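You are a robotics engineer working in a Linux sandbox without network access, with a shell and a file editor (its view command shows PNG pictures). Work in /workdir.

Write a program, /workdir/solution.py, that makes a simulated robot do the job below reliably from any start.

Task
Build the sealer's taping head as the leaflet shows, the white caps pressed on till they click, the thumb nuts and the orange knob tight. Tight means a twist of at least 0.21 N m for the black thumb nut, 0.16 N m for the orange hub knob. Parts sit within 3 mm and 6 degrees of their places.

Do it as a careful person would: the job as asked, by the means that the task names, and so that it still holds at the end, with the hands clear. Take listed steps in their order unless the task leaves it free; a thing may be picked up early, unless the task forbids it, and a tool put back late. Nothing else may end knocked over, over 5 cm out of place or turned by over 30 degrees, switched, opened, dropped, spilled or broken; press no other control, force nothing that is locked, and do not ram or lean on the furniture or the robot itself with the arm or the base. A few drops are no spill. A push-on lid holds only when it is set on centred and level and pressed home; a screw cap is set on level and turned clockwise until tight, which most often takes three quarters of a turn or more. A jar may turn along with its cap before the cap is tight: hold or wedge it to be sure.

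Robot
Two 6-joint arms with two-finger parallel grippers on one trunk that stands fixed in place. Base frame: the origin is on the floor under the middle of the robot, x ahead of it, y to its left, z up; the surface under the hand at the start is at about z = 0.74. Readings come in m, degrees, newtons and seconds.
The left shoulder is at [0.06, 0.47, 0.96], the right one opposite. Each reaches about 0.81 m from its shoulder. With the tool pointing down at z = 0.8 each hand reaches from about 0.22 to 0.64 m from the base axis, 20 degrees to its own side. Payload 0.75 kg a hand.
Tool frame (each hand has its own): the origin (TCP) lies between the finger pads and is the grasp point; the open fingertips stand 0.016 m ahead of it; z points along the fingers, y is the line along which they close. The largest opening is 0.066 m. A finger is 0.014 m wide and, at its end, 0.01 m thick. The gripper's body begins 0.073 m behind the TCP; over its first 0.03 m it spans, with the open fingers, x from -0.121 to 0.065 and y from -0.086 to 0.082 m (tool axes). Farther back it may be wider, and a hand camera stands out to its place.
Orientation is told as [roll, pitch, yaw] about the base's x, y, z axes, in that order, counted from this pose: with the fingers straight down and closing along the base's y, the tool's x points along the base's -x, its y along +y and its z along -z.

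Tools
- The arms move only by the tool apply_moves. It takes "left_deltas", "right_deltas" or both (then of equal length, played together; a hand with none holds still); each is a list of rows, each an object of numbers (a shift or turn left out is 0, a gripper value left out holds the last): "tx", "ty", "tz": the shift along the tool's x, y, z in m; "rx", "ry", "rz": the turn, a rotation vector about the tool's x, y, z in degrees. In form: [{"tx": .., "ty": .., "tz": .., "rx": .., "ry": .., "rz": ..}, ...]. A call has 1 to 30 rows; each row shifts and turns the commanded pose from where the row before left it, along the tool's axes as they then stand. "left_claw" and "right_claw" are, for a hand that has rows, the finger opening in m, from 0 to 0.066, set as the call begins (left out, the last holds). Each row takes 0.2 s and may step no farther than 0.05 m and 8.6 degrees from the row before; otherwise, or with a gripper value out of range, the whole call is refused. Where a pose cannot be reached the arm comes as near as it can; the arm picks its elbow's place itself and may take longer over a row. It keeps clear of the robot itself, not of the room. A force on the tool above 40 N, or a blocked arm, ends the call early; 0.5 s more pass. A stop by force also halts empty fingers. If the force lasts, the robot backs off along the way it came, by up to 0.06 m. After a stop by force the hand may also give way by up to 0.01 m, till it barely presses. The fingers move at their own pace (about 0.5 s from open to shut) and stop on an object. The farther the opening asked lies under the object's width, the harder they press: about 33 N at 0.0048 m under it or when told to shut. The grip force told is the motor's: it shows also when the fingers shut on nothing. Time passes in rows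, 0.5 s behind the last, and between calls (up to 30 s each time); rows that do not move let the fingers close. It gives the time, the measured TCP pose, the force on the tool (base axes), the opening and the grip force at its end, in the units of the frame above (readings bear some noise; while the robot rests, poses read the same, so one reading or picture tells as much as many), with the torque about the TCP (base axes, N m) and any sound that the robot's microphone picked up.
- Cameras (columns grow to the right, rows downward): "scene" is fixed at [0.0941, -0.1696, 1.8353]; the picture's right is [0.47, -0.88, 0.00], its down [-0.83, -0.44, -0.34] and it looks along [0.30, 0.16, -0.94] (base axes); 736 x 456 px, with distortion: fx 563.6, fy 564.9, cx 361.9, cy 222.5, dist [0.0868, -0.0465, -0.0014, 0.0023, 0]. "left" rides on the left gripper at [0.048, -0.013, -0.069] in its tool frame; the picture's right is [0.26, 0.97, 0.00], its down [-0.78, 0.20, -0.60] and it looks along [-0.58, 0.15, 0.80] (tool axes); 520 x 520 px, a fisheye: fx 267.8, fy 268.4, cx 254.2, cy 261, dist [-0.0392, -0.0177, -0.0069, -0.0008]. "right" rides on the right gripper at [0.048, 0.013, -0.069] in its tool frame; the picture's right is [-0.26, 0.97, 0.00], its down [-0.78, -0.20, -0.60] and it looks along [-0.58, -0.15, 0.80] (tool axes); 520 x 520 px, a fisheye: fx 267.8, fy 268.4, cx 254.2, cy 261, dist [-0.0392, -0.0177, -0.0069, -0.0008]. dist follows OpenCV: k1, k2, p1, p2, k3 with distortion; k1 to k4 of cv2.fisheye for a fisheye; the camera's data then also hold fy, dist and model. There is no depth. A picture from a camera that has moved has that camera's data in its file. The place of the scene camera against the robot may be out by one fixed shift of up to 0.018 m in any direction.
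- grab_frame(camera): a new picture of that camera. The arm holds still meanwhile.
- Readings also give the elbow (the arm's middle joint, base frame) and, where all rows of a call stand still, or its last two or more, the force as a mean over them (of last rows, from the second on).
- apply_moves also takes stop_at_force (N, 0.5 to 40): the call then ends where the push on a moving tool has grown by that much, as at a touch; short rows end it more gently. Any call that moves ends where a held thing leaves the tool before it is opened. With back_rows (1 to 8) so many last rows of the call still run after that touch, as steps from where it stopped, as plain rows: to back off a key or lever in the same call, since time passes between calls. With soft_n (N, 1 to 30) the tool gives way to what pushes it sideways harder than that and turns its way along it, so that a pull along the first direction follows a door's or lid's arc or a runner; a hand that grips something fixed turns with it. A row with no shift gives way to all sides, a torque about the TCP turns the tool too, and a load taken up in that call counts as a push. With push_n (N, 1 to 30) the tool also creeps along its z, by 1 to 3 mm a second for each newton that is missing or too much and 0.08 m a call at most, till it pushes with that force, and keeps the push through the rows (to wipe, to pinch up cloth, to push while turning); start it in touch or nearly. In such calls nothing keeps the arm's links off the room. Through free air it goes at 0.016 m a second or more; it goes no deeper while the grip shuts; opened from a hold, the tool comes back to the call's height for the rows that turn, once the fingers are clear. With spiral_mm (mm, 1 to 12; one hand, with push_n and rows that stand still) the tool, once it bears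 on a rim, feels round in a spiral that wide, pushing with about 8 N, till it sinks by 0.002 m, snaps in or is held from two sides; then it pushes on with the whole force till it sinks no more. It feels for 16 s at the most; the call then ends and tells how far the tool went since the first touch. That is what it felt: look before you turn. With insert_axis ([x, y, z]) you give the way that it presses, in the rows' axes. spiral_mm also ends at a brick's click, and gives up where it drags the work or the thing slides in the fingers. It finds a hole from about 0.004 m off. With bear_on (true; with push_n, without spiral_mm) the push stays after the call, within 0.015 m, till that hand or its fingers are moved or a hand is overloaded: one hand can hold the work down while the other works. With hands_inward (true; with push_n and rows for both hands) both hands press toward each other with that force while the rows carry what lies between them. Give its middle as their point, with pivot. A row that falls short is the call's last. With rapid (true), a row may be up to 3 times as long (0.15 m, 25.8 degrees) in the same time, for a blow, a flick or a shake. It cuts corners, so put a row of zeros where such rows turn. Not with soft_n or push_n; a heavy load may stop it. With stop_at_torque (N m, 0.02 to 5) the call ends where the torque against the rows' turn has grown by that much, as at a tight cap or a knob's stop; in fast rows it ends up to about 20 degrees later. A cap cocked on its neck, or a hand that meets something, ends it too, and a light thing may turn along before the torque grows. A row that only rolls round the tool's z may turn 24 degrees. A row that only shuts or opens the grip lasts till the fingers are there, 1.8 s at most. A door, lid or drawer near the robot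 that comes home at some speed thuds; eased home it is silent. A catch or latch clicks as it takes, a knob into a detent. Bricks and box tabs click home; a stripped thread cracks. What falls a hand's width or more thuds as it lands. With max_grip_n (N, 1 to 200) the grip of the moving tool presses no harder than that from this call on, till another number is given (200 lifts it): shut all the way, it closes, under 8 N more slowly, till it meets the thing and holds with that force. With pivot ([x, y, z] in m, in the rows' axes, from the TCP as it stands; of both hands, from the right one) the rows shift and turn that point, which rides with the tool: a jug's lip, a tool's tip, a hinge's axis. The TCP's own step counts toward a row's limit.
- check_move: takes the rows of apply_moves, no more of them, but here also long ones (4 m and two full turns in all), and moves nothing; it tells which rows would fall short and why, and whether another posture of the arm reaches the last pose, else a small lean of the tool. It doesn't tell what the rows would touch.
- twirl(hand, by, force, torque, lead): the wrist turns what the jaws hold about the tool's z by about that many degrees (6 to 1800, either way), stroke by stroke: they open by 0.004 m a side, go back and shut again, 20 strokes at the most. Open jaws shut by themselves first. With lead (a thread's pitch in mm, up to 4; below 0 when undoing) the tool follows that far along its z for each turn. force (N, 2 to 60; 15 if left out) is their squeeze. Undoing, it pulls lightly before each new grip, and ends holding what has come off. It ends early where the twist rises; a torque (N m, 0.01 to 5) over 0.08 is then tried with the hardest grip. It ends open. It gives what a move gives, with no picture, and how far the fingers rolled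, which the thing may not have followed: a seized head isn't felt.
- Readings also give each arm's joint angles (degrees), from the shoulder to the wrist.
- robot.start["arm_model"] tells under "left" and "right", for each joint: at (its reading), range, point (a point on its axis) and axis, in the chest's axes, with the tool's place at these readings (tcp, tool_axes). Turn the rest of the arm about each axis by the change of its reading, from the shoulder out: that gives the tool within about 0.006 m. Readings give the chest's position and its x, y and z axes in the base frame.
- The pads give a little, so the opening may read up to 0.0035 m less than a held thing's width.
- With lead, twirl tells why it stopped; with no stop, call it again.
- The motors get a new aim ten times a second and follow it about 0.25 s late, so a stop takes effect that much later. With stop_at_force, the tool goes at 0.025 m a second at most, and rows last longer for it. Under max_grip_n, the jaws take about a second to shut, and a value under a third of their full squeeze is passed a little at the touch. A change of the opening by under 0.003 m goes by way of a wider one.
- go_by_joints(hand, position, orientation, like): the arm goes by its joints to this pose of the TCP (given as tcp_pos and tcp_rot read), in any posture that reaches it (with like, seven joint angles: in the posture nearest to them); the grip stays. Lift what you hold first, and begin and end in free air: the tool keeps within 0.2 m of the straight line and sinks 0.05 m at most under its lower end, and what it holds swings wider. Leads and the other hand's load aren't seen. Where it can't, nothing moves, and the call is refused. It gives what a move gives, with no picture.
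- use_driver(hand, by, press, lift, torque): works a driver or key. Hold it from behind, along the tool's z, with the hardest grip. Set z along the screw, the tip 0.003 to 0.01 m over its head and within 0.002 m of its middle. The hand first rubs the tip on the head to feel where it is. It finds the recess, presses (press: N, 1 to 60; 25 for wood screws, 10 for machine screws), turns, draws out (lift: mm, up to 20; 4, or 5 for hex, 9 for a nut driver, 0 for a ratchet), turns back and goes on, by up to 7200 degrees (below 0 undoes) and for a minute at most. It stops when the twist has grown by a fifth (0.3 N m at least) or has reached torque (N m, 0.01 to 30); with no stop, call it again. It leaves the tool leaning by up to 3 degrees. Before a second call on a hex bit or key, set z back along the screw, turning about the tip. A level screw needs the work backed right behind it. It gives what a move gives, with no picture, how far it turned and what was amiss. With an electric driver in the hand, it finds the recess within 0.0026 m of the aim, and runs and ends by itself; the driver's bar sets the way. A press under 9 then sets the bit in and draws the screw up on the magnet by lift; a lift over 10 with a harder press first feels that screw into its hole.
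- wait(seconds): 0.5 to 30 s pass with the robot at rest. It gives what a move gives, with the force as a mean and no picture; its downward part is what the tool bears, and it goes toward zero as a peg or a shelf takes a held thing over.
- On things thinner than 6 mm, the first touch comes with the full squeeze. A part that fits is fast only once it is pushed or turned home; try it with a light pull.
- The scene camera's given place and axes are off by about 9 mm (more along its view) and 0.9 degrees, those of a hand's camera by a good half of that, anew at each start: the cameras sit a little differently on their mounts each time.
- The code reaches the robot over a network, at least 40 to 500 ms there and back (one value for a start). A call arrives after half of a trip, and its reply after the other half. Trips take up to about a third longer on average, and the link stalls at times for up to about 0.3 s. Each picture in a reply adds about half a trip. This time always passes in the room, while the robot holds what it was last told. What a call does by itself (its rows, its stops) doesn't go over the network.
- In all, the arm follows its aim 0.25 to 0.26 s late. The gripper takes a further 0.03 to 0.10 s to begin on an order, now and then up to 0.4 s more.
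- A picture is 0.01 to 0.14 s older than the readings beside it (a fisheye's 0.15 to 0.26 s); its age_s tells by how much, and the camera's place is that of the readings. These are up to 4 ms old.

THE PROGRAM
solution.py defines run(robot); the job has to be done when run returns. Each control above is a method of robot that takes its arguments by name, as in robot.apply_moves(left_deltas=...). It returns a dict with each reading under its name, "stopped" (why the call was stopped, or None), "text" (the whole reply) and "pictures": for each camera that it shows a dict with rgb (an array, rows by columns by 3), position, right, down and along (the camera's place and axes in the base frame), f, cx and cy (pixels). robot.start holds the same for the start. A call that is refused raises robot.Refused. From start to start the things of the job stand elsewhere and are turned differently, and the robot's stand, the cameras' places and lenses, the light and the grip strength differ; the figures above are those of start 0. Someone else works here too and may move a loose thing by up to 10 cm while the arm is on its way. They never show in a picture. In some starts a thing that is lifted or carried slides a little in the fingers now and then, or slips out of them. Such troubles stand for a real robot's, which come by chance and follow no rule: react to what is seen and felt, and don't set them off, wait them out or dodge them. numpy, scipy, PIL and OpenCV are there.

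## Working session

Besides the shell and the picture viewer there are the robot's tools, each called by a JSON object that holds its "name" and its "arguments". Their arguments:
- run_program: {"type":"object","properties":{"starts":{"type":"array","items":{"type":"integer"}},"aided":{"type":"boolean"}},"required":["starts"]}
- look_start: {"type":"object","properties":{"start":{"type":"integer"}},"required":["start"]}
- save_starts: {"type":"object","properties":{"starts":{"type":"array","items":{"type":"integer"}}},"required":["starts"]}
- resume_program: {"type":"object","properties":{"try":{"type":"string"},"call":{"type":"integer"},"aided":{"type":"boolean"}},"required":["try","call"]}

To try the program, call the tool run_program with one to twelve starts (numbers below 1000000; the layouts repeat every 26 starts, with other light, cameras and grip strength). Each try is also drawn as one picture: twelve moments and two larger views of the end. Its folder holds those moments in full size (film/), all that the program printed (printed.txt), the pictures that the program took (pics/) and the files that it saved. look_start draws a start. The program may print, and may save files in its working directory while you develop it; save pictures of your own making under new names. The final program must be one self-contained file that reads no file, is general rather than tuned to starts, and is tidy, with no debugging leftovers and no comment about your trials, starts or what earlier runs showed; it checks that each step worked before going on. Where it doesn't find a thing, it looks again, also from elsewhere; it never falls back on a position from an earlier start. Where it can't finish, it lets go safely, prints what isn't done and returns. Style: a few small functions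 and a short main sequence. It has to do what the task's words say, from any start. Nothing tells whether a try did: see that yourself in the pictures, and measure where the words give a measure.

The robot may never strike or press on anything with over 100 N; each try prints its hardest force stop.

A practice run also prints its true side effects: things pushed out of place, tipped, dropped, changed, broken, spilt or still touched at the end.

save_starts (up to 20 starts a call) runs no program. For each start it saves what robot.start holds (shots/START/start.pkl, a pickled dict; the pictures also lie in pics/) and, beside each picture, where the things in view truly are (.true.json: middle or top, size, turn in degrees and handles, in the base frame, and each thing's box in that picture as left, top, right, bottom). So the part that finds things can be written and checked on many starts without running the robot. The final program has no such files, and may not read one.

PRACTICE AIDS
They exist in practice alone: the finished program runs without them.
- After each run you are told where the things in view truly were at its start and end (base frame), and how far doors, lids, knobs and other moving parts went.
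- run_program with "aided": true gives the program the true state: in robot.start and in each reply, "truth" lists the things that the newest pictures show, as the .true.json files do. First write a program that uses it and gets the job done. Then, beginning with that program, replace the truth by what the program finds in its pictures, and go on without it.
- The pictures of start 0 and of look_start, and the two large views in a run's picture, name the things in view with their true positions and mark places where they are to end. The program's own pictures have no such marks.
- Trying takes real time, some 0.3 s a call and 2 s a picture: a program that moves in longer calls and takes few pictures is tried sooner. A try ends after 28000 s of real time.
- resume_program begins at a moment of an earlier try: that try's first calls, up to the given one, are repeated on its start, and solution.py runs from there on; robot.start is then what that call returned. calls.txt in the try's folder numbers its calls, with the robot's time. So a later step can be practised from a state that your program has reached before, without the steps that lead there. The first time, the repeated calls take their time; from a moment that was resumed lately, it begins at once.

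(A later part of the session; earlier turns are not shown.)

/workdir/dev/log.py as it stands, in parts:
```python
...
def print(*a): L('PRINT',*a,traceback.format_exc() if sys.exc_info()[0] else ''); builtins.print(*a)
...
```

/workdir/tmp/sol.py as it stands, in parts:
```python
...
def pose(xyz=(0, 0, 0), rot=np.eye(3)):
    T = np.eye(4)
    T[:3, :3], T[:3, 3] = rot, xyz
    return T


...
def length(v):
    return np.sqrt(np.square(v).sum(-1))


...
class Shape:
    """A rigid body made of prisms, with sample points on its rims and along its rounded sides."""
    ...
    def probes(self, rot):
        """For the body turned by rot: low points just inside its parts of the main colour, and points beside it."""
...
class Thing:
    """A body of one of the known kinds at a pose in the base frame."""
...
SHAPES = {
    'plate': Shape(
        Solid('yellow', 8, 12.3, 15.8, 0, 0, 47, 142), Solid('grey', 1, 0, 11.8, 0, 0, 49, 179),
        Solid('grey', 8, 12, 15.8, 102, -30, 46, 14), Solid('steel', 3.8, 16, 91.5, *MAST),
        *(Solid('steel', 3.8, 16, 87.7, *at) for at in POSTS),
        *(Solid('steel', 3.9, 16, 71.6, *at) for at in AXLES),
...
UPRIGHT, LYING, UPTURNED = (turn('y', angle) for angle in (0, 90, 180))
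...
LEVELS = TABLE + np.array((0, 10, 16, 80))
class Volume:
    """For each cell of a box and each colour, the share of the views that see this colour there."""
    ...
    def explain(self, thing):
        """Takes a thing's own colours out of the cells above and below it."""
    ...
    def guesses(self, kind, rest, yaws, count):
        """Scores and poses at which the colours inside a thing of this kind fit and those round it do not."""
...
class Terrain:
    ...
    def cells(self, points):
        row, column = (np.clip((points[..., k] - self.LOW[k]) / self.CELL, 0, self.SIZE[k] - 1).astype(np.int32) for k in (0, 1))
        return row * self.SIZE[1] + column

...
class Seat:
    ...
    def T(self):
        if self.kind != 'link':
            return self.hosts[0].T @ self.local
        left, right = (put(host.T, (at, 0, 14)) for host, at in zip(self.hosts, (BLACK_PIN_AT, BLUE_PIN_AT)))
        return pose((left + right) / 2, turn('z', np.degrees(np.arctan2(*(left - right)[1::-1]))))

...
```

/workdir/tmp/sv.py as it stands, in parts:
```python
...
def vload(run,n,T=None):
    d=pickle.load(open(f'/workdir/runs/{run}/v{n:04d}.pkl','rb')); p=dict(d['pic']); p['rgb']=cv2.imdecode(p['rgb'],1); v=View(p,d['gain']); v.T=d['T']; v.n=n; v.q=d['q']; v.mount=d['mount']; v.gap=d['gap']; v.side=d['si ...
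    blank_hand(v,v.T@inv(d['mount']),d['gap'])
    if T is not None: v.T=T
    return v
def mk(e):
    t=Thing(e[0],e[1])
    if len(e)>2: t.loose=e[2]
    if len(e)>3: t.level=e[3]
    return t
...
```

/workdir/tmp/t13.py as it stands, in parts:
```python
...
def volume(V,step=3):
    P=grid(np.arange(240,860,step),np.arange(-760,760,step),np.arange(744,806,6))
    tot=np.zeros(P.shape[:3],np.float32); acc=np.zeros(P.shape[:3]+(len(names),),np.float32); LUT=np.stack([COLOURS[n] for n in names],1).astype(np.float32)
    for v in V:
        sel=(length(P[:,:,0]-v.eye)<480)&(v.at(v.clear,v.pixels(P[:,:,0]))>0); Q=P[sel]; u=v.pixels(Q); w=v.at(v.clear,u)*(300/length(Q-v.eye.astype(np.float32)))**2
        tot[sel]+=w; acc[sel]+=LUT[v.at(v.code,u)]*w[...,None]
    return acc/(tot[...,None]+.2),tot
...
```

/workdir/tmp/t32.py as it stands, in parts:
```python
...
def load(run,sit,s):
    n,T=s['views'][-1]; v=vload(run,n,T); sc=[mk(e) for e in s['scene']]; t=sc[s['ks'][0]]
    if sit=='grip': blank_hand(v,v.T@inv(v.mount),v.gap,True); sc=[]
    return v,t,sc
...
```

View /workdir/tmp/m0.png

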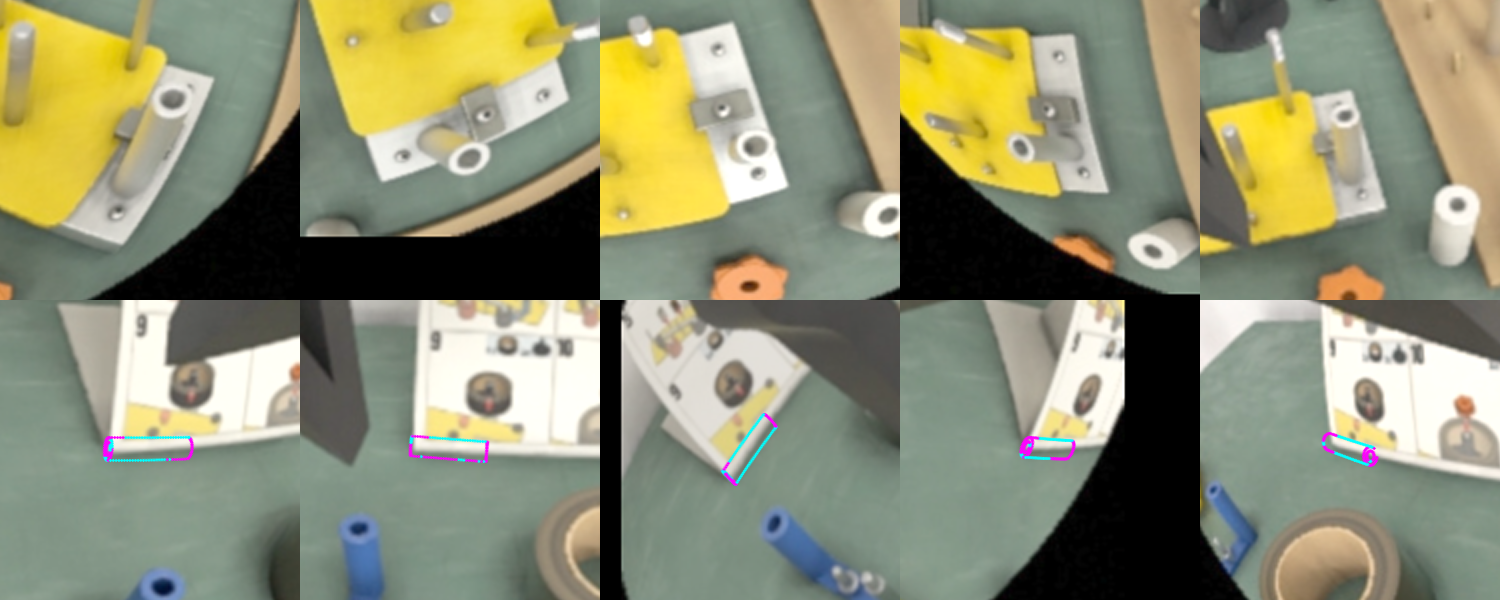

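```bash
cd /workdir/tmp; cat > t66.py <<'E'
from sv import *
run='018_start25'; d=pickle.load(open(f'/workdir/runs/{run}/stock0063.pkl','rb'))
V=[vload(run,n,T) for n,T in d['views']]; S=[mk(e) for e in d['scene']]; ph=S.pop()
t=Thing('tube',pose((457,-266,752)))
self=Volume(V)
for x in S[:-2]: self.explain(x)
shape=SHAPES['tube']; channel=9; rest=UPRIGHT
fresh, seen = np.pad(self.open[..., channel], 1), np.pad(self.shares[..., channel] + self.unseen, 1, 'edge')
def share(volume, cells, offsets):
    index = np.clip(cells[:, None] + np.rint(offsets / self.CELL).astype(int) + 1, 1, np.array(volume.shape) - 1)
    return volume[index[..., 0], index[..., 1], index[..., 2]].mean(1) / 255
lowest = (shape.rims[:, :3] @ rest[2]).min()
inside, outside = shape.probes(rest)
first = inside[inside[:, 2].argmax()]
anchors = np.argwhere(self.open[..., channel] > 110)
feet = self.LOW[2] + self.CELL * anchors[:, 2] - first[2] + lowest
anchors = anchors[abs(feet[:, None] - LEVELS[:3]).min(1) <= 1.5]; print(len(anchors))
P=self.LOW+3*anchors-first
a,b=share(fresh,anchors,inside-first),share(seen,anchors,outside-first); b2=share(np.pad(self.open[...,channel]+self.unseen,1,'edge'),anchors,outside-first)
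near=length(P-t.T[:3,3])<4
print(a[near],b[near],b2[near])
sc=a-.8*b; top=sc>sc[near].max(); print(sc[near].max(),top.sum(),len(np.unique((P[top,:2]//12),axis=0)))
im=np.zeros(self.on_table.shape+(3,),np.uint8); im[...,1]=60*self.on_table; im[anchors[:,0],anchors[:,1],0]=255; im[anchors[top,0],anchors[top,1],2]=255
cv2.imwrite('m0.png',cv2.resize(im[::-1,::-1],None,fx=2,fy=2,interpolation=0))
E
python3 t66.py
```

```text
26989
[0.88 0.87 0.93 0.88 0.88] [0.64 0.62 0.64 0.65 0.63] [0.47 0.47 0.47 0.5  0.47]
0.41223529411764703 2554 176
```

View /workdir/tmp/m0.png

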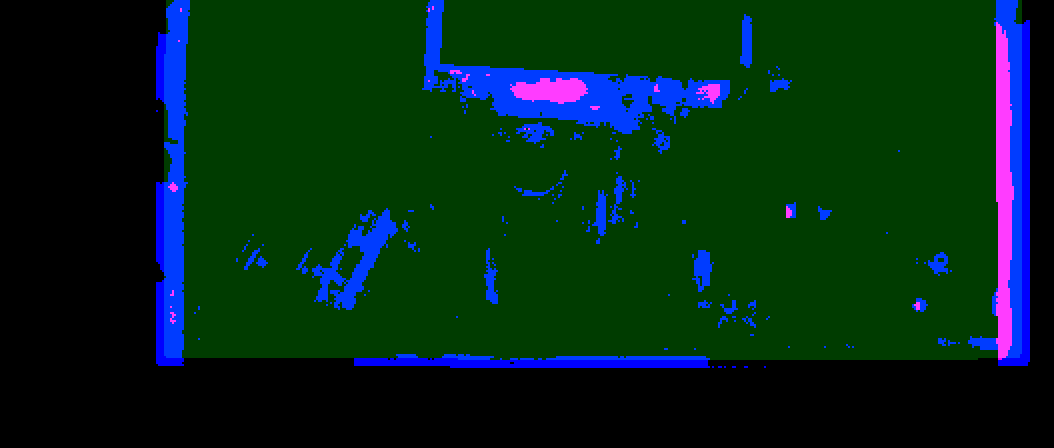

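```bash
cd /workdir/tmp; ls ../runs/*/stock00*.pkl | wc -l; ls ../runs/*/stock00*.pkl | tr '\n' ' '; cat > t67.py <<'E'
from sv import *
import glob
old=Shape.probes
def variant(k):
    def probes(self,rot):
        i,o=old(self,rot)
        if k==1 and self.colours[0]=='steel' and rot[2,2]>.9: o=o[o[:,2]>o[:,2].max()-4]
        if k==2 and self.colours[0]=='steel' and rot[2,2]>.9: o=np.vstack([o[o[:,2]>o[:,2].max()-4]]*2+[o])[np.random.default_rng(0).permutation(len(o)+2*(o[:,2]>o[:,2].max()-4).sum())]
        return i,o
    return probes
for f in sorted(glob.glob('../runs/01[78]*/stock00*.pkl'))[int(sys.argv[1])::2]:
    run=f.split('/')[2]; d=pickle.load(open(f,'rb'))
    try: V=[vload(run,n,T) for n,T in d['views']]
    except Exception as e: print(run,e); continue
    S=[mk(e) for e in d['scene']]
    tubes=[t for t in S if t.kind=='tube' and t.T[2,2]>.9]
    if '25' in run: tubes.append(Thing('tube',pose((457,-266,752))))
    vol=Volume(V)
    for x in S:
        if x.kind!='tube': vol.explain(x)
    o=''
    for k in (0,1,2):
        Shape.probes=variant(k); g=vol.guesses('tube',UPRIGHT,[0],200)
        o+=' | '+str([next((r for r,(s,T) in enumerate(g) if length((T-t.T)[:3,3])<7),None) for t in tubes])+'/%d'%len(g)
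    print(run,o,flush=True)
E
export OMP_NUM_THREADS=1; python3 t67.py 0 > o1.txt & python3 t67.py 1 > o2.txt; wait; cat o1.txt o2.txt
```

```text
43
../runs/011_start0/stock0063.pkl ../runs/011_start2/stock0063.pkl ../runs/011_start2/stock0078.pkl ../runs/012_start0/stock0063.pkl ../runs/012_start1/stock0063.pkl ../runs/012_start11/stock0063.pkl ../runs/012_start14/stock0063.pkl ../runs/012_start16/stock0063.pkl ../runs/012_start2/stock0063.pkl ../runs/012_start4/stock0063.pkl ../runs/012_start9/stock0063.pkl ../runs/015_start13/stock0063.pkl ../runs/015_start13/stock0077.pkl ../runs/015_start14/stock0063.pkl ../runs/015_start16/stock0063.pkl ../runs/015_start17/stock0063.pkl ../runs/015_start2/stock0063.pkl ../runs/015_start22/stock0063.pkl ../runs/015_start5/stock0063.pkl ../runs/015_start6/stock0063.pkl ../runs/016_start13/stock0063.pkl ../runs/016_start13/stock0077.pkl ../runs/016_start14/stock0063.pkl ../runs/016_start16/stock0063.pkl ../runs/016_start17/stock0063.pkl ../runs/016_start2/stock0063.pkl ../runs/016_start22/stock0063.pkl ../runs/016_start5/stock0063.pkl ../runs/016_start6/stock0063.pkl ../runs/017_start52/stock0063.pkl ../runs/017_start55/stock0063.pkl ../runs/017_start57/stock0063.pkl ../runs/017_start58/stock0063.pkl ../runs/017_start59/stock0063.pkl ../runs/017_start64/stock0063.pkl ../runs/017_start69/stock0063.pkl ../runs/017_start74/stock0063.pkl ../runs/017_start76/stock0063.pkl ../runs/018_start10/stock0063.pkl ../runs/018_start15/stock0063.pkl ../runs/018_start23/stock0063.pkl ../runs/018_start25/stock0063.pkl ../runs/018_start8/stock0063.pkl 017_start52  | [2, 1, 0]/79 | [2, 1, 0]/102 | [2, 1, 0]/119
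017_start57  | [1, 2, 0]/85 | [2, 1, 0]/111 | [1, 2, 0]/101
017_start59  | [1, 0, 2]/75 | [1, 0, 8]/136 | [1, 0, 2]/108
017_start69  | [4, 1, 0]/80 | [2, 0, 1]/136 | [2, 1, 0]/109
017_start76  | [0, 2, 1]/77 | [0, 1, 2]/118 | [0, 1, 2]/105
018_start15  | [0, 1, 2]/52 | [0, 1, 2]/134 | [0, 1, 2]/88
018_start25  | [1, 0, None]/79 | [1, 0, 2]/117 | [1, 0, 6]/87
017_start55  | [2, 1, 0]/83 | [2, 1, 0]/111 | [2, 1, 0]/87
017_start58  | [1, 0, 2]/68 | [1, 0, 2]/113 | [1, 0, 2]/98
017_start64  | [0, 1, 2]/80 | [0, 1, 2]/121 | [0, 1, 2]/106
017_start74  | [1, 2, 0]/93 | [2, 1, 0]/101 | [2, 1, 0]/120
018_start10  | [2, 1, 0]/79 | [2, 1, 0]/113 | [2, 1, 0]/104
018_start23  | [0, 1, 2]/87 | [0, 1, 2]/114 | [0, 1, 2]/126
018_start8  | [1, 0]/85 | [1, 0]/126 | [1, 0]/107
```

```bash
cd /workdir; for r in 57 76; do echo == $r; grep -n -E "TIGHTEN|stroke n|DONE nut|DONE knob|stop_at_torque|touch n(3|1[0-9]|[4-9]) " runs/017_start$r/log.txt | awk '/TIGHTEN/{p=1} /DONE/{print;p=0} p' | sed -e 's/ to \[[^]]*\]//' -e 's/stopped.*torque/STOP torque/' | cut -c1-170 | grep -v stroke | head -75; done
```

```text
== 57
865: 661 1674.3  TIGHTEN
872: 668 1697.1    l touch n3 miss [0.3 -1.1 3.1][-0.2 -0.1 -0.1] F[1.9 -2.3 3.3] T[0.16 0.26 0.03]
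873: 669 1699.0    l touch n3 miss [-0.1 -0.5 -0.1][-0.1 -0.2 0.1] F[2.8 -3.4 4.3] T[0.18 0.26 -0.01]
874: 670 1701.4    l touch n3 miss [-2.4 -0.2 -3.6][0.2 0.2 -0.2] F[4.8 -4.2 2.7] T[0.20 0.24 0.03]
878: 674 1717.5    l touch n13 miss [0.9 0.4 0.5][-0.0 -0.2 0.1] F[18.2 -16.8 -0.9] T[0.48 0.22 0.08]
882: 679 1738.4    l touch n13 miss [0.6 0.7 1.9][-0.1 -0.4 -0.0] F[0.2 -1.3 -3.6] T[-0.20 -0.29 0.00]
886: 684 1756.5    l touch n13 miss [0.9 0.5 -0.5][0.3 -0.0 0.5] F[-2.8 2.4 -4.2] T[-0.36 -0.32 0.04]
890: 689 1776.5    l touch n13 miss [0.4 0.7 -0.2][0.0 -0.3 0.3] F[17.2 -16.3 -0.7] T[0.40 0.18 0.02]
897: 697 1799.3    l touch n13 miss [1.0 0.6 -1.0][-0.0 -0.2 0.5] F[16.4 -15.8 -2.5] T[0.21 0.19 0.06]
901: 702 1817.2    l touch n13 miss [0.6 0.6 -1.5][-0.1 -0.3 0.5] F[19.2 -17.3 0.1] T[0.22 0.22 0.06]
905: 707 1835.1   call stop_at_torque=0.23 gap 26.3 grip 26.1 F[3.2 -3.2 2.4] T[0.08 0.12 -0.06] STOP torque grew by the amount asked
907: 708 1836.2    l touch n13 miss [1.8 -0.7 -0.9][0.4 -0.2 76.2] F[-14.3 13.3 -2.6] T[-0.35 -0.42 0.00]
911: 712 1847.6    l touch n3 miss [0.5 0.6 -0.5][-0.0 0.0 0.5] F[-0.6 2.9 -6.0] T[-0.16 -0.16 0.04]
915: 716 1862.2    l touch n13 miss [0.1 1.0 0.9][0.0 0.1 0.4] F[13.2 -13.9 0.2] T[0.55 0.13 0.05]
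919: 721 1884.5    l touch n13 miss [0.0 0.8 0.3][-0.0 -0.0 0.4] F[10.4 -9.4 0.4] T[-0.18 -0.06 -0.02]
923: 726 1902.1    l touch n13 miss [0.3 0.7 -1.0][0.1 0.0 0.5] F[16.3 -15.1 0.4] T[0.46 0.19 0.08]
927: 731 1921.1   call stop_at_torque=0.23 gap 26.6 grip 25.7 F[4.7 -3.6 2.7] T[0.25 0.38 -0.03] STOP torque grew by the amount asked
929: 732 1922.2    l touch n13 miss [0.6 -0.6 -0.7][0.3 -0.0 38.9] F[-14.2 14.7 -3.7] T[-0.42 -0.42 -0.05]
933: 736 1934.9    l touch n3 miss [0.8 0.6 1.2][-0.0 -0.2 0.7] F[5.5 -4.3 5.8] T[0.06 0.37 0.21]
937: 740 1949.5    l touch n13 miss [-15.8 4.1 -0.1][2.2 3.0 0.3] F[-17.8 13.2 7.8] T[0.22 0.15 0.17]
941: 745 1962.5   call stop_at_torque=0.23 gap 26.5 grip 26.0 F[7.1 -6.4 2.6] T[0.25 0.33 -0.37] STOP torque grew by the amount asked
943: 746 1963.5    l touch n13 miss [3.6 -0.3 0.3][-0.2 -0.1 179.5] F[2.1 -3.0 0.0] T[0.14 -0.13 -0.03]
947: 750 1970.3   call stop_at_torque=0.23 gap 26.1 grip 26.4 F[8.7 -6.2 3.0] T[0.14 0.30 -0.36] STOP torque grew by the amount asked
949: 751 1971.9    l touch n3 miss [0.7 1.7 -0.3][-0.0 -0.1 29.1] F[3.9 -4.6 -0.7] T[0.21 0.01 0.10]
953: 755 1978.5   call stop_at_torque=0.23 gap 26.1 grip 25.9 F[7.1 -6.1 4.1] T[0.20 0.31 -0.31] STOP torque grew by the amount asked
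955: 756 1979.5    l touch n3 miss [0.8 1.7 0.1][0.0 0.0 29.0] F[2.3 -2.7 -1.6] T[0.15 -0.10 -0.02]
963: 761 1989.0 DONE nut
997: 784 2041.7  TIGHTEN
1002: 788 2051.5    r touch n3 miss [-0.2 -0.6 0.8][0.1 -0.2 -0.1] F[2.9 1.0 3.8] T[-0.19 0.14 0.04]
1003: 789 2053.3    r touch n3 miss [0.3 -0.2 0.5][-0.0 0.0 -0.1] F[2.0 -0.1 3.7] T[-0.22 0.15 0.08]
1004: 790 2055.8    r touch n3 miss [-0.6 0.2 -2.6][-0.1 0.3 -0.0] F[-11.7 -8.3 1.1] T[0.09 -0.21 0.03]
1009: 795 2071.4    r touch n13 miss [0.7 1.8 2.1][0.5 -0.3 0.4] F[15.0 9.2 0.6] T[-0.18 0.25 0.08]
1013: 800 2092.5    r touch n13 miss [0.6 1.3 1.8][0.2 -0.2 0.1] F[11.2 6.4 0.1] T[-0.12 0.17 0.03]
1017: 805 2109.6    r touch n13 miss [0.6 1.9 -3.0][0.2 0.0 0.3] F[15.1 11.5 -8.0] T[-0.15 0.06 0.04]
1021: 810 2126.8    r touch n13 miss [0.6 1.6 -1.7][0.1 -0.0 0.1] F[15.6 9.5 -2.6] T[-0.12 0.36 0.03]
1025: 815 2147.8    r touch n13 miss [0.4 0.8 0.3][0.2 -0.0 0.5] F[11.6 8.3 -0.9] T[-0.10 0.05 0.02]
1029: 820 2165.5    r touch n13 miss [0.4 1.5 -2.4][0.3 0.0 0.1] F[15.6 9.9 -4.5] T[-0.09 0.15 0.03]
1033: 825 2185.4    r touch n13 miss [0.3 1.8 0.1][0.4 0.0 0.4] F[12.8 9.7 -0.3] T[-0.14 0.02 0.04]
1037: 830 2203.0    r touch n13 miss [-0.0 0.3 -1.2][0.0 0.0 0.6] F[13.1 9.6 0.0] T[-0.14 0.45 0.04]
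1041: 835 2224.1    r touch n13 miss [0.7 1.6 -0.0][0.4 0.0 0.7] F[12.9 9.7 -0.7] T[-0.22 -0.04 0.09]
1045: 840 2241.3    r touch n13 miss [0.6 2.3 -0.5][0.4 -0.1 0.8] F[12.5 9.8 -5.7] T[-0.04 -0.09 0.05]
1049: 845 2260.1    r touch n13 miss [0.2 0.4 0.8][0.2 -0.2 1.7] F[4.5 2.6 -0.2] T[0.04 -0.03 0.36]
1053: 850 2272.3   call stop_at_torque=0.23 gap 26.5 grip 25.9 F[-0.6 0.4 3.2] T[0.10 -0.04 -0.30] STOP torque grew by the amount asked
1055: 851 2273.4    r touch n3 miss [-0.8 0.8 0.5][0.1 -0.3 29.0] F[-4.2 -3.1 -3.3] T[0.29 -0.25 0.06]
1059: 855 2279.9   call stop_at_torque=0.23 gap 26.5 grip 26.4 F[3.2 3.6 3.2] T[-0.10 0.30 -0.32] STOP torque grew by the amount asked
1061: 856 2280.9    r touch n3 miss [-1.1 -0.3 0.3][0.1 0.1 28.3] F[-5.5 -2.7 -1.3] T[0.22 -0.44 -0.04]
1069: 861 2290.5 DONE nut
1103: 887 2352.2  TIGHTEN
1108: 891 2362.3    r touch n3 miss [-0.6 -0.8 -0.3][0.1 0.2 -0.0] F[1.7 3.1 3.7] T[-0.21 0.09 0.02]
1109: 892 2364.1    r touch n3 miss [0.4 -0.4 -0.5][-0.2 0.0 -0.3] F[1.2 1.3 3.2] T[-0.11 0.20 -0.01]
1110: 893 2366.5    r touch n3 miss [-0.5 0.7 -0.2][0.1 0.0 0.5] F[-9.5 -11.7 -0.3] T[0.14 -0.16 0.03]
1114: 897 2378.5    r touch n13 miss [0.5 2.4 -1.3][0.4 -0.1 0.2] F[11.2 15.6 -4.8] T[-0.16 0.19 0.09]
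1118: 902 2399.3    r touch n13 miss [0.1 2.6 -0.8][0.4 -0.1 -0.0] F[11.5 13.4 0.1] T[-0.08 0.10 0.02]
1123: 908 2422.1    r touch n13 miss [0.5 1.7 -0.2][0.3 -0.1 0.2] F[11.4 14.9 -0.5] T[-0.12 0.04 -0.05]
1127: 913 2442.6    r touch n13 miss [0.0 3.1 -1.5][0.5 -0.2 0.1] F[12.8 17.7 0.1] T[-0.14 0.06 0.08]
1131: 918 2460.0    r touch n13 miss [0.0 2.8 -1.5][0.4 -0.2 0.4] F[4.1 4.6 -5.6] T[0.10 -0.04 0.04]
1137: 926 2485.1    r touch n13 miss [0.3 2.4 -0.8][0.4 -0.2 0.2] F[14.4 18.6 -4.9] T[-0.12 0.15 0.03]
1141: 931 2503.3    r touch n13 miss [0.2 2.7 -0.4][0.4 -0.2 0.3] F[13.5 17.0 -0.2] T[-0.28 0.29 0.07]
1145: 936 2522.9    r touch n13 miss [0.1 3.4 -1.2][0.4 -0.3 0.2] F[14.8 19.2 0.3] T[-0.21 0.33 0.05]
1149: 941 2543.3    r touch n13 miss [0.2 2.9 -1.4][0.3 -0.2 0.1] F[8.5 12.4 -2.4] T[0.10 -0.06 0.05]
1153: 946 2562.6    r touch n13 miss [0.1 2.9 -1.0][0.1 -0.1 0.1] F[15.2 19.0 0.1] T[-0.15 0.31 0.05]
1157: 951 2580.6   call stop_at_torque=0.23 gap 26.6 grip 26.3 F[-2.1 -0.7 0.0] T[-0.27 0.13 -0.26] STOP torque grew by the amount asked
1159: 952 2581.6    r touch n13 miss [0.7 2.2 -1.3][0.1 -0.3 11.6] F[0.0 -0.5 -0.6] T[0.09 0.14 0.00]
1163: 957 2594.6    r touch n3 miss [0.4 1.2 0.3][-0.0 -0.2 1.1] F[-11.3 -13.8 -0.2] T[0.20 -0.09 0.33]
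1167: 961 2602.0   call stop_at_torque=0.23 gap 26.4 grip 25.9 F[-2.0 -3.0 -0.8] T[-0.07 -0.02 -0.07] STOP torque grew by the amount asked
1169: 962 2603.0    r touch n3 miss [-0.1 0.1 0.6][0.1 -0.3 31.1] F[-1.1 -2.0 0.0] T[0.17 0.01 -0.04]
1177: 967 2613.6 DONE nut
1289:1048 2783.1  TIGHTEN
1294:1052 2792.8    r touch n3 miss [0.1 0.7 -0.3][0.1 -0.1 0.1] F[7.1 3.6 3.5] T[-0.17 0.14 0.09]
1295:1053 2794.6    r touch n3 miss [1.9 0.3 2.5][0.1 -0.3 0.0] F[1.4 1.4 2.5] T[-0.17 0.16 0.11]
1297:1055 2798.7    r touch n3 miss [1.1 0.6 -1.4][0.2 -0.3 -0.2] F[12.8 7.9 -2.9] T[0.06 -0.05 -0.02]
1301:1059 2811.1    r touch n7 miss [-0.1 2.2 3.3][-0.0 -0.3 0.4] F[-13.3 -14.4 -0.6] T[-0.02 0.19 0.10]
1305:1063 2825.1    r touch n7 miss [-0.1 2.3 1.7][-0.1 -0.2 0.7] F[-14.4 -15.2 -0.1] T[-0.01 0.05 0.13]
1309:1067 2834.8   call stop_at_torque=0.18 gap 38.0 grip 26.4 F[-14.7 -8.0 -4.4] T[0.27 -0.19 -0.14] STOP torque grew by the amount asked
1311:1068 2835.8    r touch n7 miss [0.8 0.4 0.7][-0.1 0.1 91.1] F[-2.0 -0.5 -2.8] T[0.31 0.03 0.07]
== 76
933: 712 1729.6  TIGHTEN
939: 718 1750.2    l touch n3 miss [-0.2 -0.7 1.1][-0.5 -0.3 -0.1] F[2.3 -3.7 4.0] T[0.16 0.28 0.05]
940: 719 1752.1    l touch n3 miss [-0.2 0.5 -2.5][0.3 0.3 -0.2] F[-14.2 14.2 0.4] T[-0.18 -0.04 0.01]
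941: 720 1754.7    l touch n3 miss [-1.3 -3.0 3.4][-0.6 0.1 0.3] F[8.5 -9.6 -2.6] T[-0.07 -0.09 0.06]
948: 727 1773.7    l touch n13 miss [0.8 2.1 -3.5][0.3 -0.4 0.4] F[-9.4 9.5 -0.1] T[0.02 -0.08 0.05]
952: 732 1791.7    l touch n13 miss [-0.2 0.8 -1.4][0.2 -0.2 0.3] F[-12.8 12.4 -0.5] T[0.01 -0.18 0.08]
959: 740 1810.3   call stop_at_torque=0.23 gap 26.6 grip 25.4 F[-2.1 1.1 0.1] T[0.03 0.03 -0.04] STOP torque grew by the amount asked
961: 741 1811.3    l touch n13 miss [1.3 2.2 -4.4][0.3 -0.2 169.9] F[1.8 -1.2 -1.7] T[0.07 0.19 0.01]
965: 745 1820.9    l touch n3 miss [-0.4 0.5 -1.0][0.2 0.6 0.3] F[10.5 -12.2 -1.9] T[0.29 0.14 0.07]
969: 749 1835.2    l touch n13 miss [0.6 1.1 -1.5][0.2 0.2 0.1] F[-15.6 14.6 -0.1] T[-0.16 -0.36 0.03]
973: 754 1855.7    l touch n13 miss [-0.4 0.1 0.0][-0.1 -0.1 0.2] F[-13.4 12.6 1.3] T[0.05 -0.20 0.07]
978: 760 1877.5    l touch n13 miss [-0.1 0.7 0.8][-0.1 -0.3 0.3] F[-15.1 13.1 -0.3] T[-0.25 -0.18 0.08]
982: 765 1898.6    l touch n13 miss [0.4 0.8 0.1][0.0 0.0 0.3] F[-17.0 13.9 0.3] T[-0.29 -0.35 0.07]
986: 770 1919.5    l touch n13 miss [-0.4 0.4 -1.1][0.3 0.1 0.3] F[-15.6 13.6 0.3] T[0.06 -0.11 0.02]
993: 778 1942.3    l touch n13 miss [1.8 2.2 3.8][0.0 -0.1 0.3] F[-16.1 15.0 2.3] T[-0.22 -0.37 0.04]
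997: 783 1955.3   call stop_at_torque=0.23 gap 26.3 grip 25.1 F[-11.9 12.9 -5.6] T[-0.04 -0.06 -0.07] STOP torque grew by the amount asked
999: 784 1957.0    l touch n13 miss [1.3 2.4 0.2][0.4 0.1 176.3] F[5.8 -6.2 0.3] T[0.44 0.27 0.04]
1003: 788 1966.3    l touch n3 miss [-0.8 0.6 -1.6][-0.0 0.2 0.1] F[14.1 -15.1 -2.0] T[0.33 0.39 0.10]
1007: 792 1975.5   call stop_at_torque=0.23 gap 26.6 grip 25.9 F[-5.7 5.0 -1.3] T[0.02 0.01 -0.14] STOP torque grew by the amount asked
1009: 793 1976.6    l touch n13 miss [0.8 1.8 -0.0][0.4 0.0 168.2] F[0.2 0.2 -3.6] T[0.02 0.02 0.02]
1013: 797 1984.6   call stop_at_torque=0.23 gap 26.2 grip 25.8 F[-7.9 7.8 -2.1] T[0.08 -0.08 -0.10] STOP torque grew by the amount asked
1015: 798 1985.7    l touch n3 miss [-1.3 0.5 -0.8][-0.0 0.3 15.4] F[-0.2 -0.8 -1.2] T[0.22 0.28 0.06]
1019: 802 1993.0   call stop_at_torque=0.23 gap 26.2 grip 25.8 F[-12.5 13.1 -5.2] T[0.03 -0.11 -0.08] STOP torque grew by the amount asked
1021: 803 1994.1    l touch n3 miss [-0.6 1.3 -0.7][-0.0 0.2 27.1] F[6.8 -7.5 -0.6] T[0.51 0.36 0.06]
1030: 810 2008.6 DONE nut
1084: 848 2105.7  TIGHTEN
1089: 852 2115.6    r touch n3 miss [0.9 0.2 0.5][0.1 -0.0 -0.0] F[2.8 2.4 4.5] T[-0.09 0.20 0.00]
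1090: 853 2117.4    r touch n3 miss [-0.6 -0.3 -0.5][0.0 0.0 -0.1] F[2.4 1.3 3.6] T[-0.11 0.18 0.05]
1091: 854 2119.9    r touch n3 miss [-0.3 -0.9 -0.9][-0.3 -0.1 0.2] F[-11.2 -7.1 0.6] T[0.05 -0.07 0.04]
1095: 858 2132.2    r touch n13 miss [0.0 -0.4 -1.4][0.1 0.1 0.1] F[5.7 2.4 0.3] T[0.13 -0.19 -0.02]
1101: 865 2156.3    r touch n13 miss [-0.3 -0.6 -3.2][0.2 -0.2 0.3] F[2.6 1.9 -14.2] T[0.11 -0.35 0.08]
1105: 870 2178.0    r touch n13 miss [0.0 0.1 -1.4][0.1 -0.1 0.2] F[8.2 4.0 -3.9] T[0.15 -0.16 0.06]
1111: 877 2201.5    r touch n13 miss [-0.1 -0.6 -1.9][-0.2 0.1 0.1] F[6.5 2.9 -5.7] T[0.33 0.01 -0.01]
1115: 882 2219.4    r touch n13 miss [0.2 -0.6 -0.7][0.1 0.0 0.1] F[10.3 7.3 0.3] T[0.02 -0.10 0.03]
1120: 888 2239.3    r touch n13 miss [-0.2 -1.6 -3.4][-0.2 0.3 0.1] F[14.3 7.6 -0.4] T[-0.01 0.46 0.01]
1125: 894 2258.3    r touch n13 miss [-0.2 -1.0 -1.1][-0.3 0.2 -0.0] F[9.7 5.3 -2.1] T[0.07 0.15 0.03]
1131: 901 2280.7    r touch n13 miss [0.1 0.1 -2.5][-0.0 -0.0 0.1] F[14.0 9.0 -6.1] T[-0.07 0.50 0.02]
1135: 906 2298.9    r touch n13 miss [-0.1 -1.3 -1.0][0.0 0.2 -0.1] F[12.6 6.9 0.4] T[-0.06 0.40 0.06]
1139: 911 2319.7    r touch n13 miss [-0.1 -0.3 0.0][-0.0 -0.1 -0.2] F[11.8 6.8 -1.0] T[0.16 0.33 0.05]
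1143: 916 2337.9    r touch n13 miss [0.2 0.2 -0.7][0.0 -0.2 0.8] F[15.4 8.6 -0.7] T[-0.14 0.20 0.28]
1147: 921 2352.3    r touch n3 miss [0.3 -0.1 0.4][-0.1 -0.1 0.8] F[-9.0 -5.7 0.5] T[0.19 -0.05 0.21]
1152: 926 2367.8   call stop_at_torque=0.23 gap 0.1 grip 5.6 F[-3.3 -2.8 0.2] T[0.05 0.00 -0.03] stopped in row 23 (right hand): the held thing left the tool
1154: 927 2368.8    r touch n13 miss [13.6 -14.5 0.3][-1.2 -0.8 47.1] F[-3.1 -1.4 -1.0] T[-0.01 0.00 0.03]
1159: 932 2381.0   call stop_at_torque=0.23 gap 26.6 grip 25.6 F[-3.7 -2.8 -1.8] T[-0.01 -0.34 -0.19] STOP torque grew by the amount asked
1161: 933 2382.0    r touch n3 miss [-1.3 0.2 0.3][-0.2 0.1 43.1] F[2.7 2.3 -1.3] T[-0.16 -0.01 0.00]
1165: 937 2387.4   call stop_at_torque=0.23 gap 26.4 grip 26.0 F[-8.2 -7.2 -0.5] T[0.14 -0.24 -0.25] STOP torque grew by the amount asked
1167: 938 2388.4    r touch n3 miss [-1.1 -0.8 -0.1][-0.2 0.2 43.5] F[-4.3 -1.3 -2.4] T[0.20 0.08 0.06]
1175: 943 2398.0 DONE nut
1235: 987 2499.7  TIGHTEN
1240: 991 2509.8    r touch n3 miss [0.3 -1.0 0.5][-0.0 0.1 0.0] F[3.2 3.7 3.3] T[-0.15 0.12 0.01]
1241: 992 2511.7    r touch n3 miss [-0.3 -0.1 0.4][-0.0 0.0 0.1] F[2.1 2.5 3.5] T[-0.12 0.10 -0.02]
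1242: 993 2514.3    r touch n3 miss [-1.7 0.1 -0.5][0.1 -0.3 0.1] F[7.7 9.3 -3.6] T[0.16 -0.02 0.00]
1246: 997 2528.9    r touch n13 miss [-0.0 0.4 0.0][-0.1 -0.2 -0.2] F[-10.3 -13.2 -0.5] T[0.15 -0.35 0.10]
1251:1003 2549.6    r touch n13 miss [-0.0 -0.0 -2.0][0.4 -0.2 0.1] F[-6.7 -8.4 -0.1] T[0.01 -0.12 0.12]
1255:1008 2570.3    r touch n13 miss [-0.0 -0.0 -1.0][-0.0 -0.1 -0.1] F[-12.8 -16.2 -0.1] T[0.25 -0.33 0.05]
1259:1013 2591.6    r touch n13 miss [-0.4 0.7 -0.6][0.2 -0.0 0.3] F[-9.5 -12.7 0.3] T[0.06 -0.11 0.06]
1263:1018 2612.3    r touch n13 miss [-0.0 0.4 0.0][-0.1 0.2 -0.0] F[-12.6 -16.5 0.9] T[0.22 -0.37 0.07]
1267:1023 2631.8    r touch n13 miss [0.1 -0.0 -1.7][0.0 -0.1 0.1] F[-10.6 -15.1 -2.5] T[0.24 -0.42 0.08]
1271:1028 2651.2    r touch n13 miss [0.2 -0.6 0.2][0.3 -0.3 0.1] F[-5.9 -7.2 1.3] T[0.03 -0.20 0.09]
1276:1034 2672.6    r touch n13 miss [0.2 -0.2 -0.7][-0.4 0.3 -0.3] F[-13.1 -17.8 -0.1] T[0.40 -0.30 0.05]
1280:1039 2693.4    r touch n13 miss [-0.1 0.4 -0.2][0.1 0.0 0.0] F[-12.6 -15.8 0.6] T[0.19 -0.25 0.08]
1286:1046 2718.5    r touch n13 miss [-0.2 0.8 -1.9][0.1 0.0 0.0] F[-2.0 -2.3 0.1] T[0.08 0.14 0.02]
1291:1052 2739.4    r touch n13 miss [-0.5 0.7 0.3][0.3 -0.3 1.0] F[-6.4 -9.2 -0.2] T[0.07 -0.03 0.29]
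1295:1057 2755.1    r touch n3 miss [-1.1 -3.0 0.4][-0.1 -0.0 0.7] F[12.3 12.0 -3.4] T[-0.11 0.26 0.25]
1299:1061 2765.0    r touch n3 miss [-0.8 -3.3 0.2][0.0 0.2 0.6] F[12.3 13.4 -2.8] T[-0.17 0.18 0.26]
1307:1066 2776.5 DONE nut
```

```bash
cd /workdir; grep -l -i -E "crack" runs/*/log.txt runs/*/printed.txt 2>/dev/null | head; grep -h -o "heard[^|]*" runs/*/log.txt | sed 's/[0-9.]\+/N/g' | sort | uniq -c | sort -rn | head; grep -h "claw=0.0 max_grip_n=200" runs/017_start*/log.txt | grep -o "grip [0-9.]*" | awk '{printf "%d\n",$2}' | sort -n | uniq -c | tr '\n' ' '; for r in 57 58 59 64 74 76; do echo; echo $r; grep -E "stroke n" runs/017_start$r/log.txt | awk '{printf "%s:%s ", $4, substr($7,1,4)}' | sed 's/n[0-9]*:0.0[0-9]* //g'; done
```

```text
     17 heard: snap
      1 heard: thud, thud', 'stops so far: N, the hardest at N N']
      1 heard: pop 
     12 19      24 20       5 23       9 24      18 25      19 26       9 28      17 29       2 30       1 31      68 32     113 33 
57
n14:inf n14:-0.0 n14:inf n4:0.21 n14:0.17 n14:inf n4:inf n4:inf n14:0.36 n4:inf n4:inf n14:-0.0 n14:inf n4:0.33 n4:inf n4:-0.0 n8:0.1 n8:0.13 n8:inf n8:0.11 n8:0.11 n8:0.14 n8:0.11 n8:0.14 n8:0.15 n8:0.14 n8:0.15 n8:0.1 n8:0.17 n8:0.14 n8:0.1 n8:-0.0 n8:0.1 n8:0.59 n4:0.55 n4:0.55 
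58
n14:0.29 n4:0.36 n4:0.33 n14:0.1 n14:0.12 n14:0.11 n14:0.1 n14:0.1 n14:0.1 n14:0.27 n14:inf n4:inf n4:0.11 n14:inf n4:0.12 n14:inf n4:0.22 n14:0.25 n14:inf n4:0.19 n14:0.25 n14:inf n4:0.26 n14:inf n4:0.26 n14:inf n4:inf n14:0.34 n4:0.1 n14:inf n4:0.22 n14:0.41 n4:inf n4:inf n10:0.11 n10:0.1 n10:0.12 n10:0.1 n10:0.23 n10:-0.0 n10:0.24 n10:0.21 n10:0.28 n4:0.2 n10:0.28 n4:0.21 n10:0.26 n4:-0.0 n10:0.29 n4:0.26 n4:0.24 n4:0.28 n4:0.3 n4:0.11 n5:0.24 n5:0.22 n5:0.2 n5:0.17 n5:0.22 n5:0.14 n5:0.2 n5:0.19 n5:0.18 n5:0.25 n5:0.23 n5:0.25 n5:0.2 n5:0.24 n5:0.25 n5:0.21 n5:0.21 n5:0.24 n5:0.22 n5:0.11 n5:0.24 n5:0.21 n5:0.18 n5:0.22 n5:0.26 n5:0.19 n5:0.25 n5:0.29 n5:0.21 n5:0.26 n5:0.27 n5:0.22 n5:0.21 n5:0.19 n5:0.44 n4:0.31 n4:0.4 
59
n14:0.11 n14:0.1 n14:inf n4:0.43 n4:0.29 n14:inf n14:0.14 n14:0.31 n4:0.26 n14:inf n4:inf n4:inf n14:0.29 n14:inf n4:0.31 n4:inf n4:-0.0 n6:0.12 n6:0.21 n6:0.26 n4:inf n6:0.21 n4:-0.0 n6:0.16 n6:0.23 n6:0.15 n6:0.18 n6:0.19 n4:-0.0 n6:0.2 n6:0.21 n4:-0.0 n6:0.19 n6:0.2 n4:-0.0 n6:0.16 n6:0.19 n4:-0.0 n6:0.2 n6:0.19 n4:-0.0 n6:0.19 n6:0.66 n4:0.42 n4:0.39 
64
n14:0.2 n14:0.25 n4:0.24 n14:inf n4:0.21 n14:inf n4:inf n4:inf n14:-0.0 n14:-0.0 n14:-0.0 n14:0.25 n4:inf n4:inf n4:-0.0 n14:0.12 n14:0.12 n14:inf n4:inf n4:inf n8:0.22 n8:0.24 n8:0.17 n8:0.18 n8:0.21 n8:0.19 n8:0.15 n8:0.25 n8:0.19 n8:0.16 n8:0.2 n8:0.18 n8:0.23 n8:0.18 n8:0.1 n8:0.24 n8:0.19 n8:0.56 n4:0.31 n4:0.35 
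74
n14:inf n4:inf n4:inf n14:inf n14:inf n14:inf n14:0.17 n14:inf n4:inf n4:inf n14:0.1 n14:inf n14:inf n14:inf n14:inf n14:inf n14:inf n14:0.18 n14:inf n4:0.37 n4:0.4 n4:-0.0 n6:0.16 n6:0.14 n6:0.12 n6:inf n6:0.17 n6:0.15 n6:0.15 n6:0.16 n6:0.17 n6:0.17 n6:0.14 n6:0.14 n6:0.18 n4:-0.0 n6:0.15 n6:0.18 n6:0.15 n6:0.13 n6:0.18 n6:0.2 n6:0.15 n6:0.16 n6:0.16 n6:0.14 n6:0.18 n6:0.6 n4:0.5 n4:inf 
76
n14:inf n14:inf n4:0.1 n14:inf n4:inf n4:inf n14:-0.0 n14:-0.0 n14:0.28 n4:0.21 n14:inf n4:inf n4:inf n14:0.1 n14:0.12 n14:0.29 n4:0.25 n4:0.26 
```

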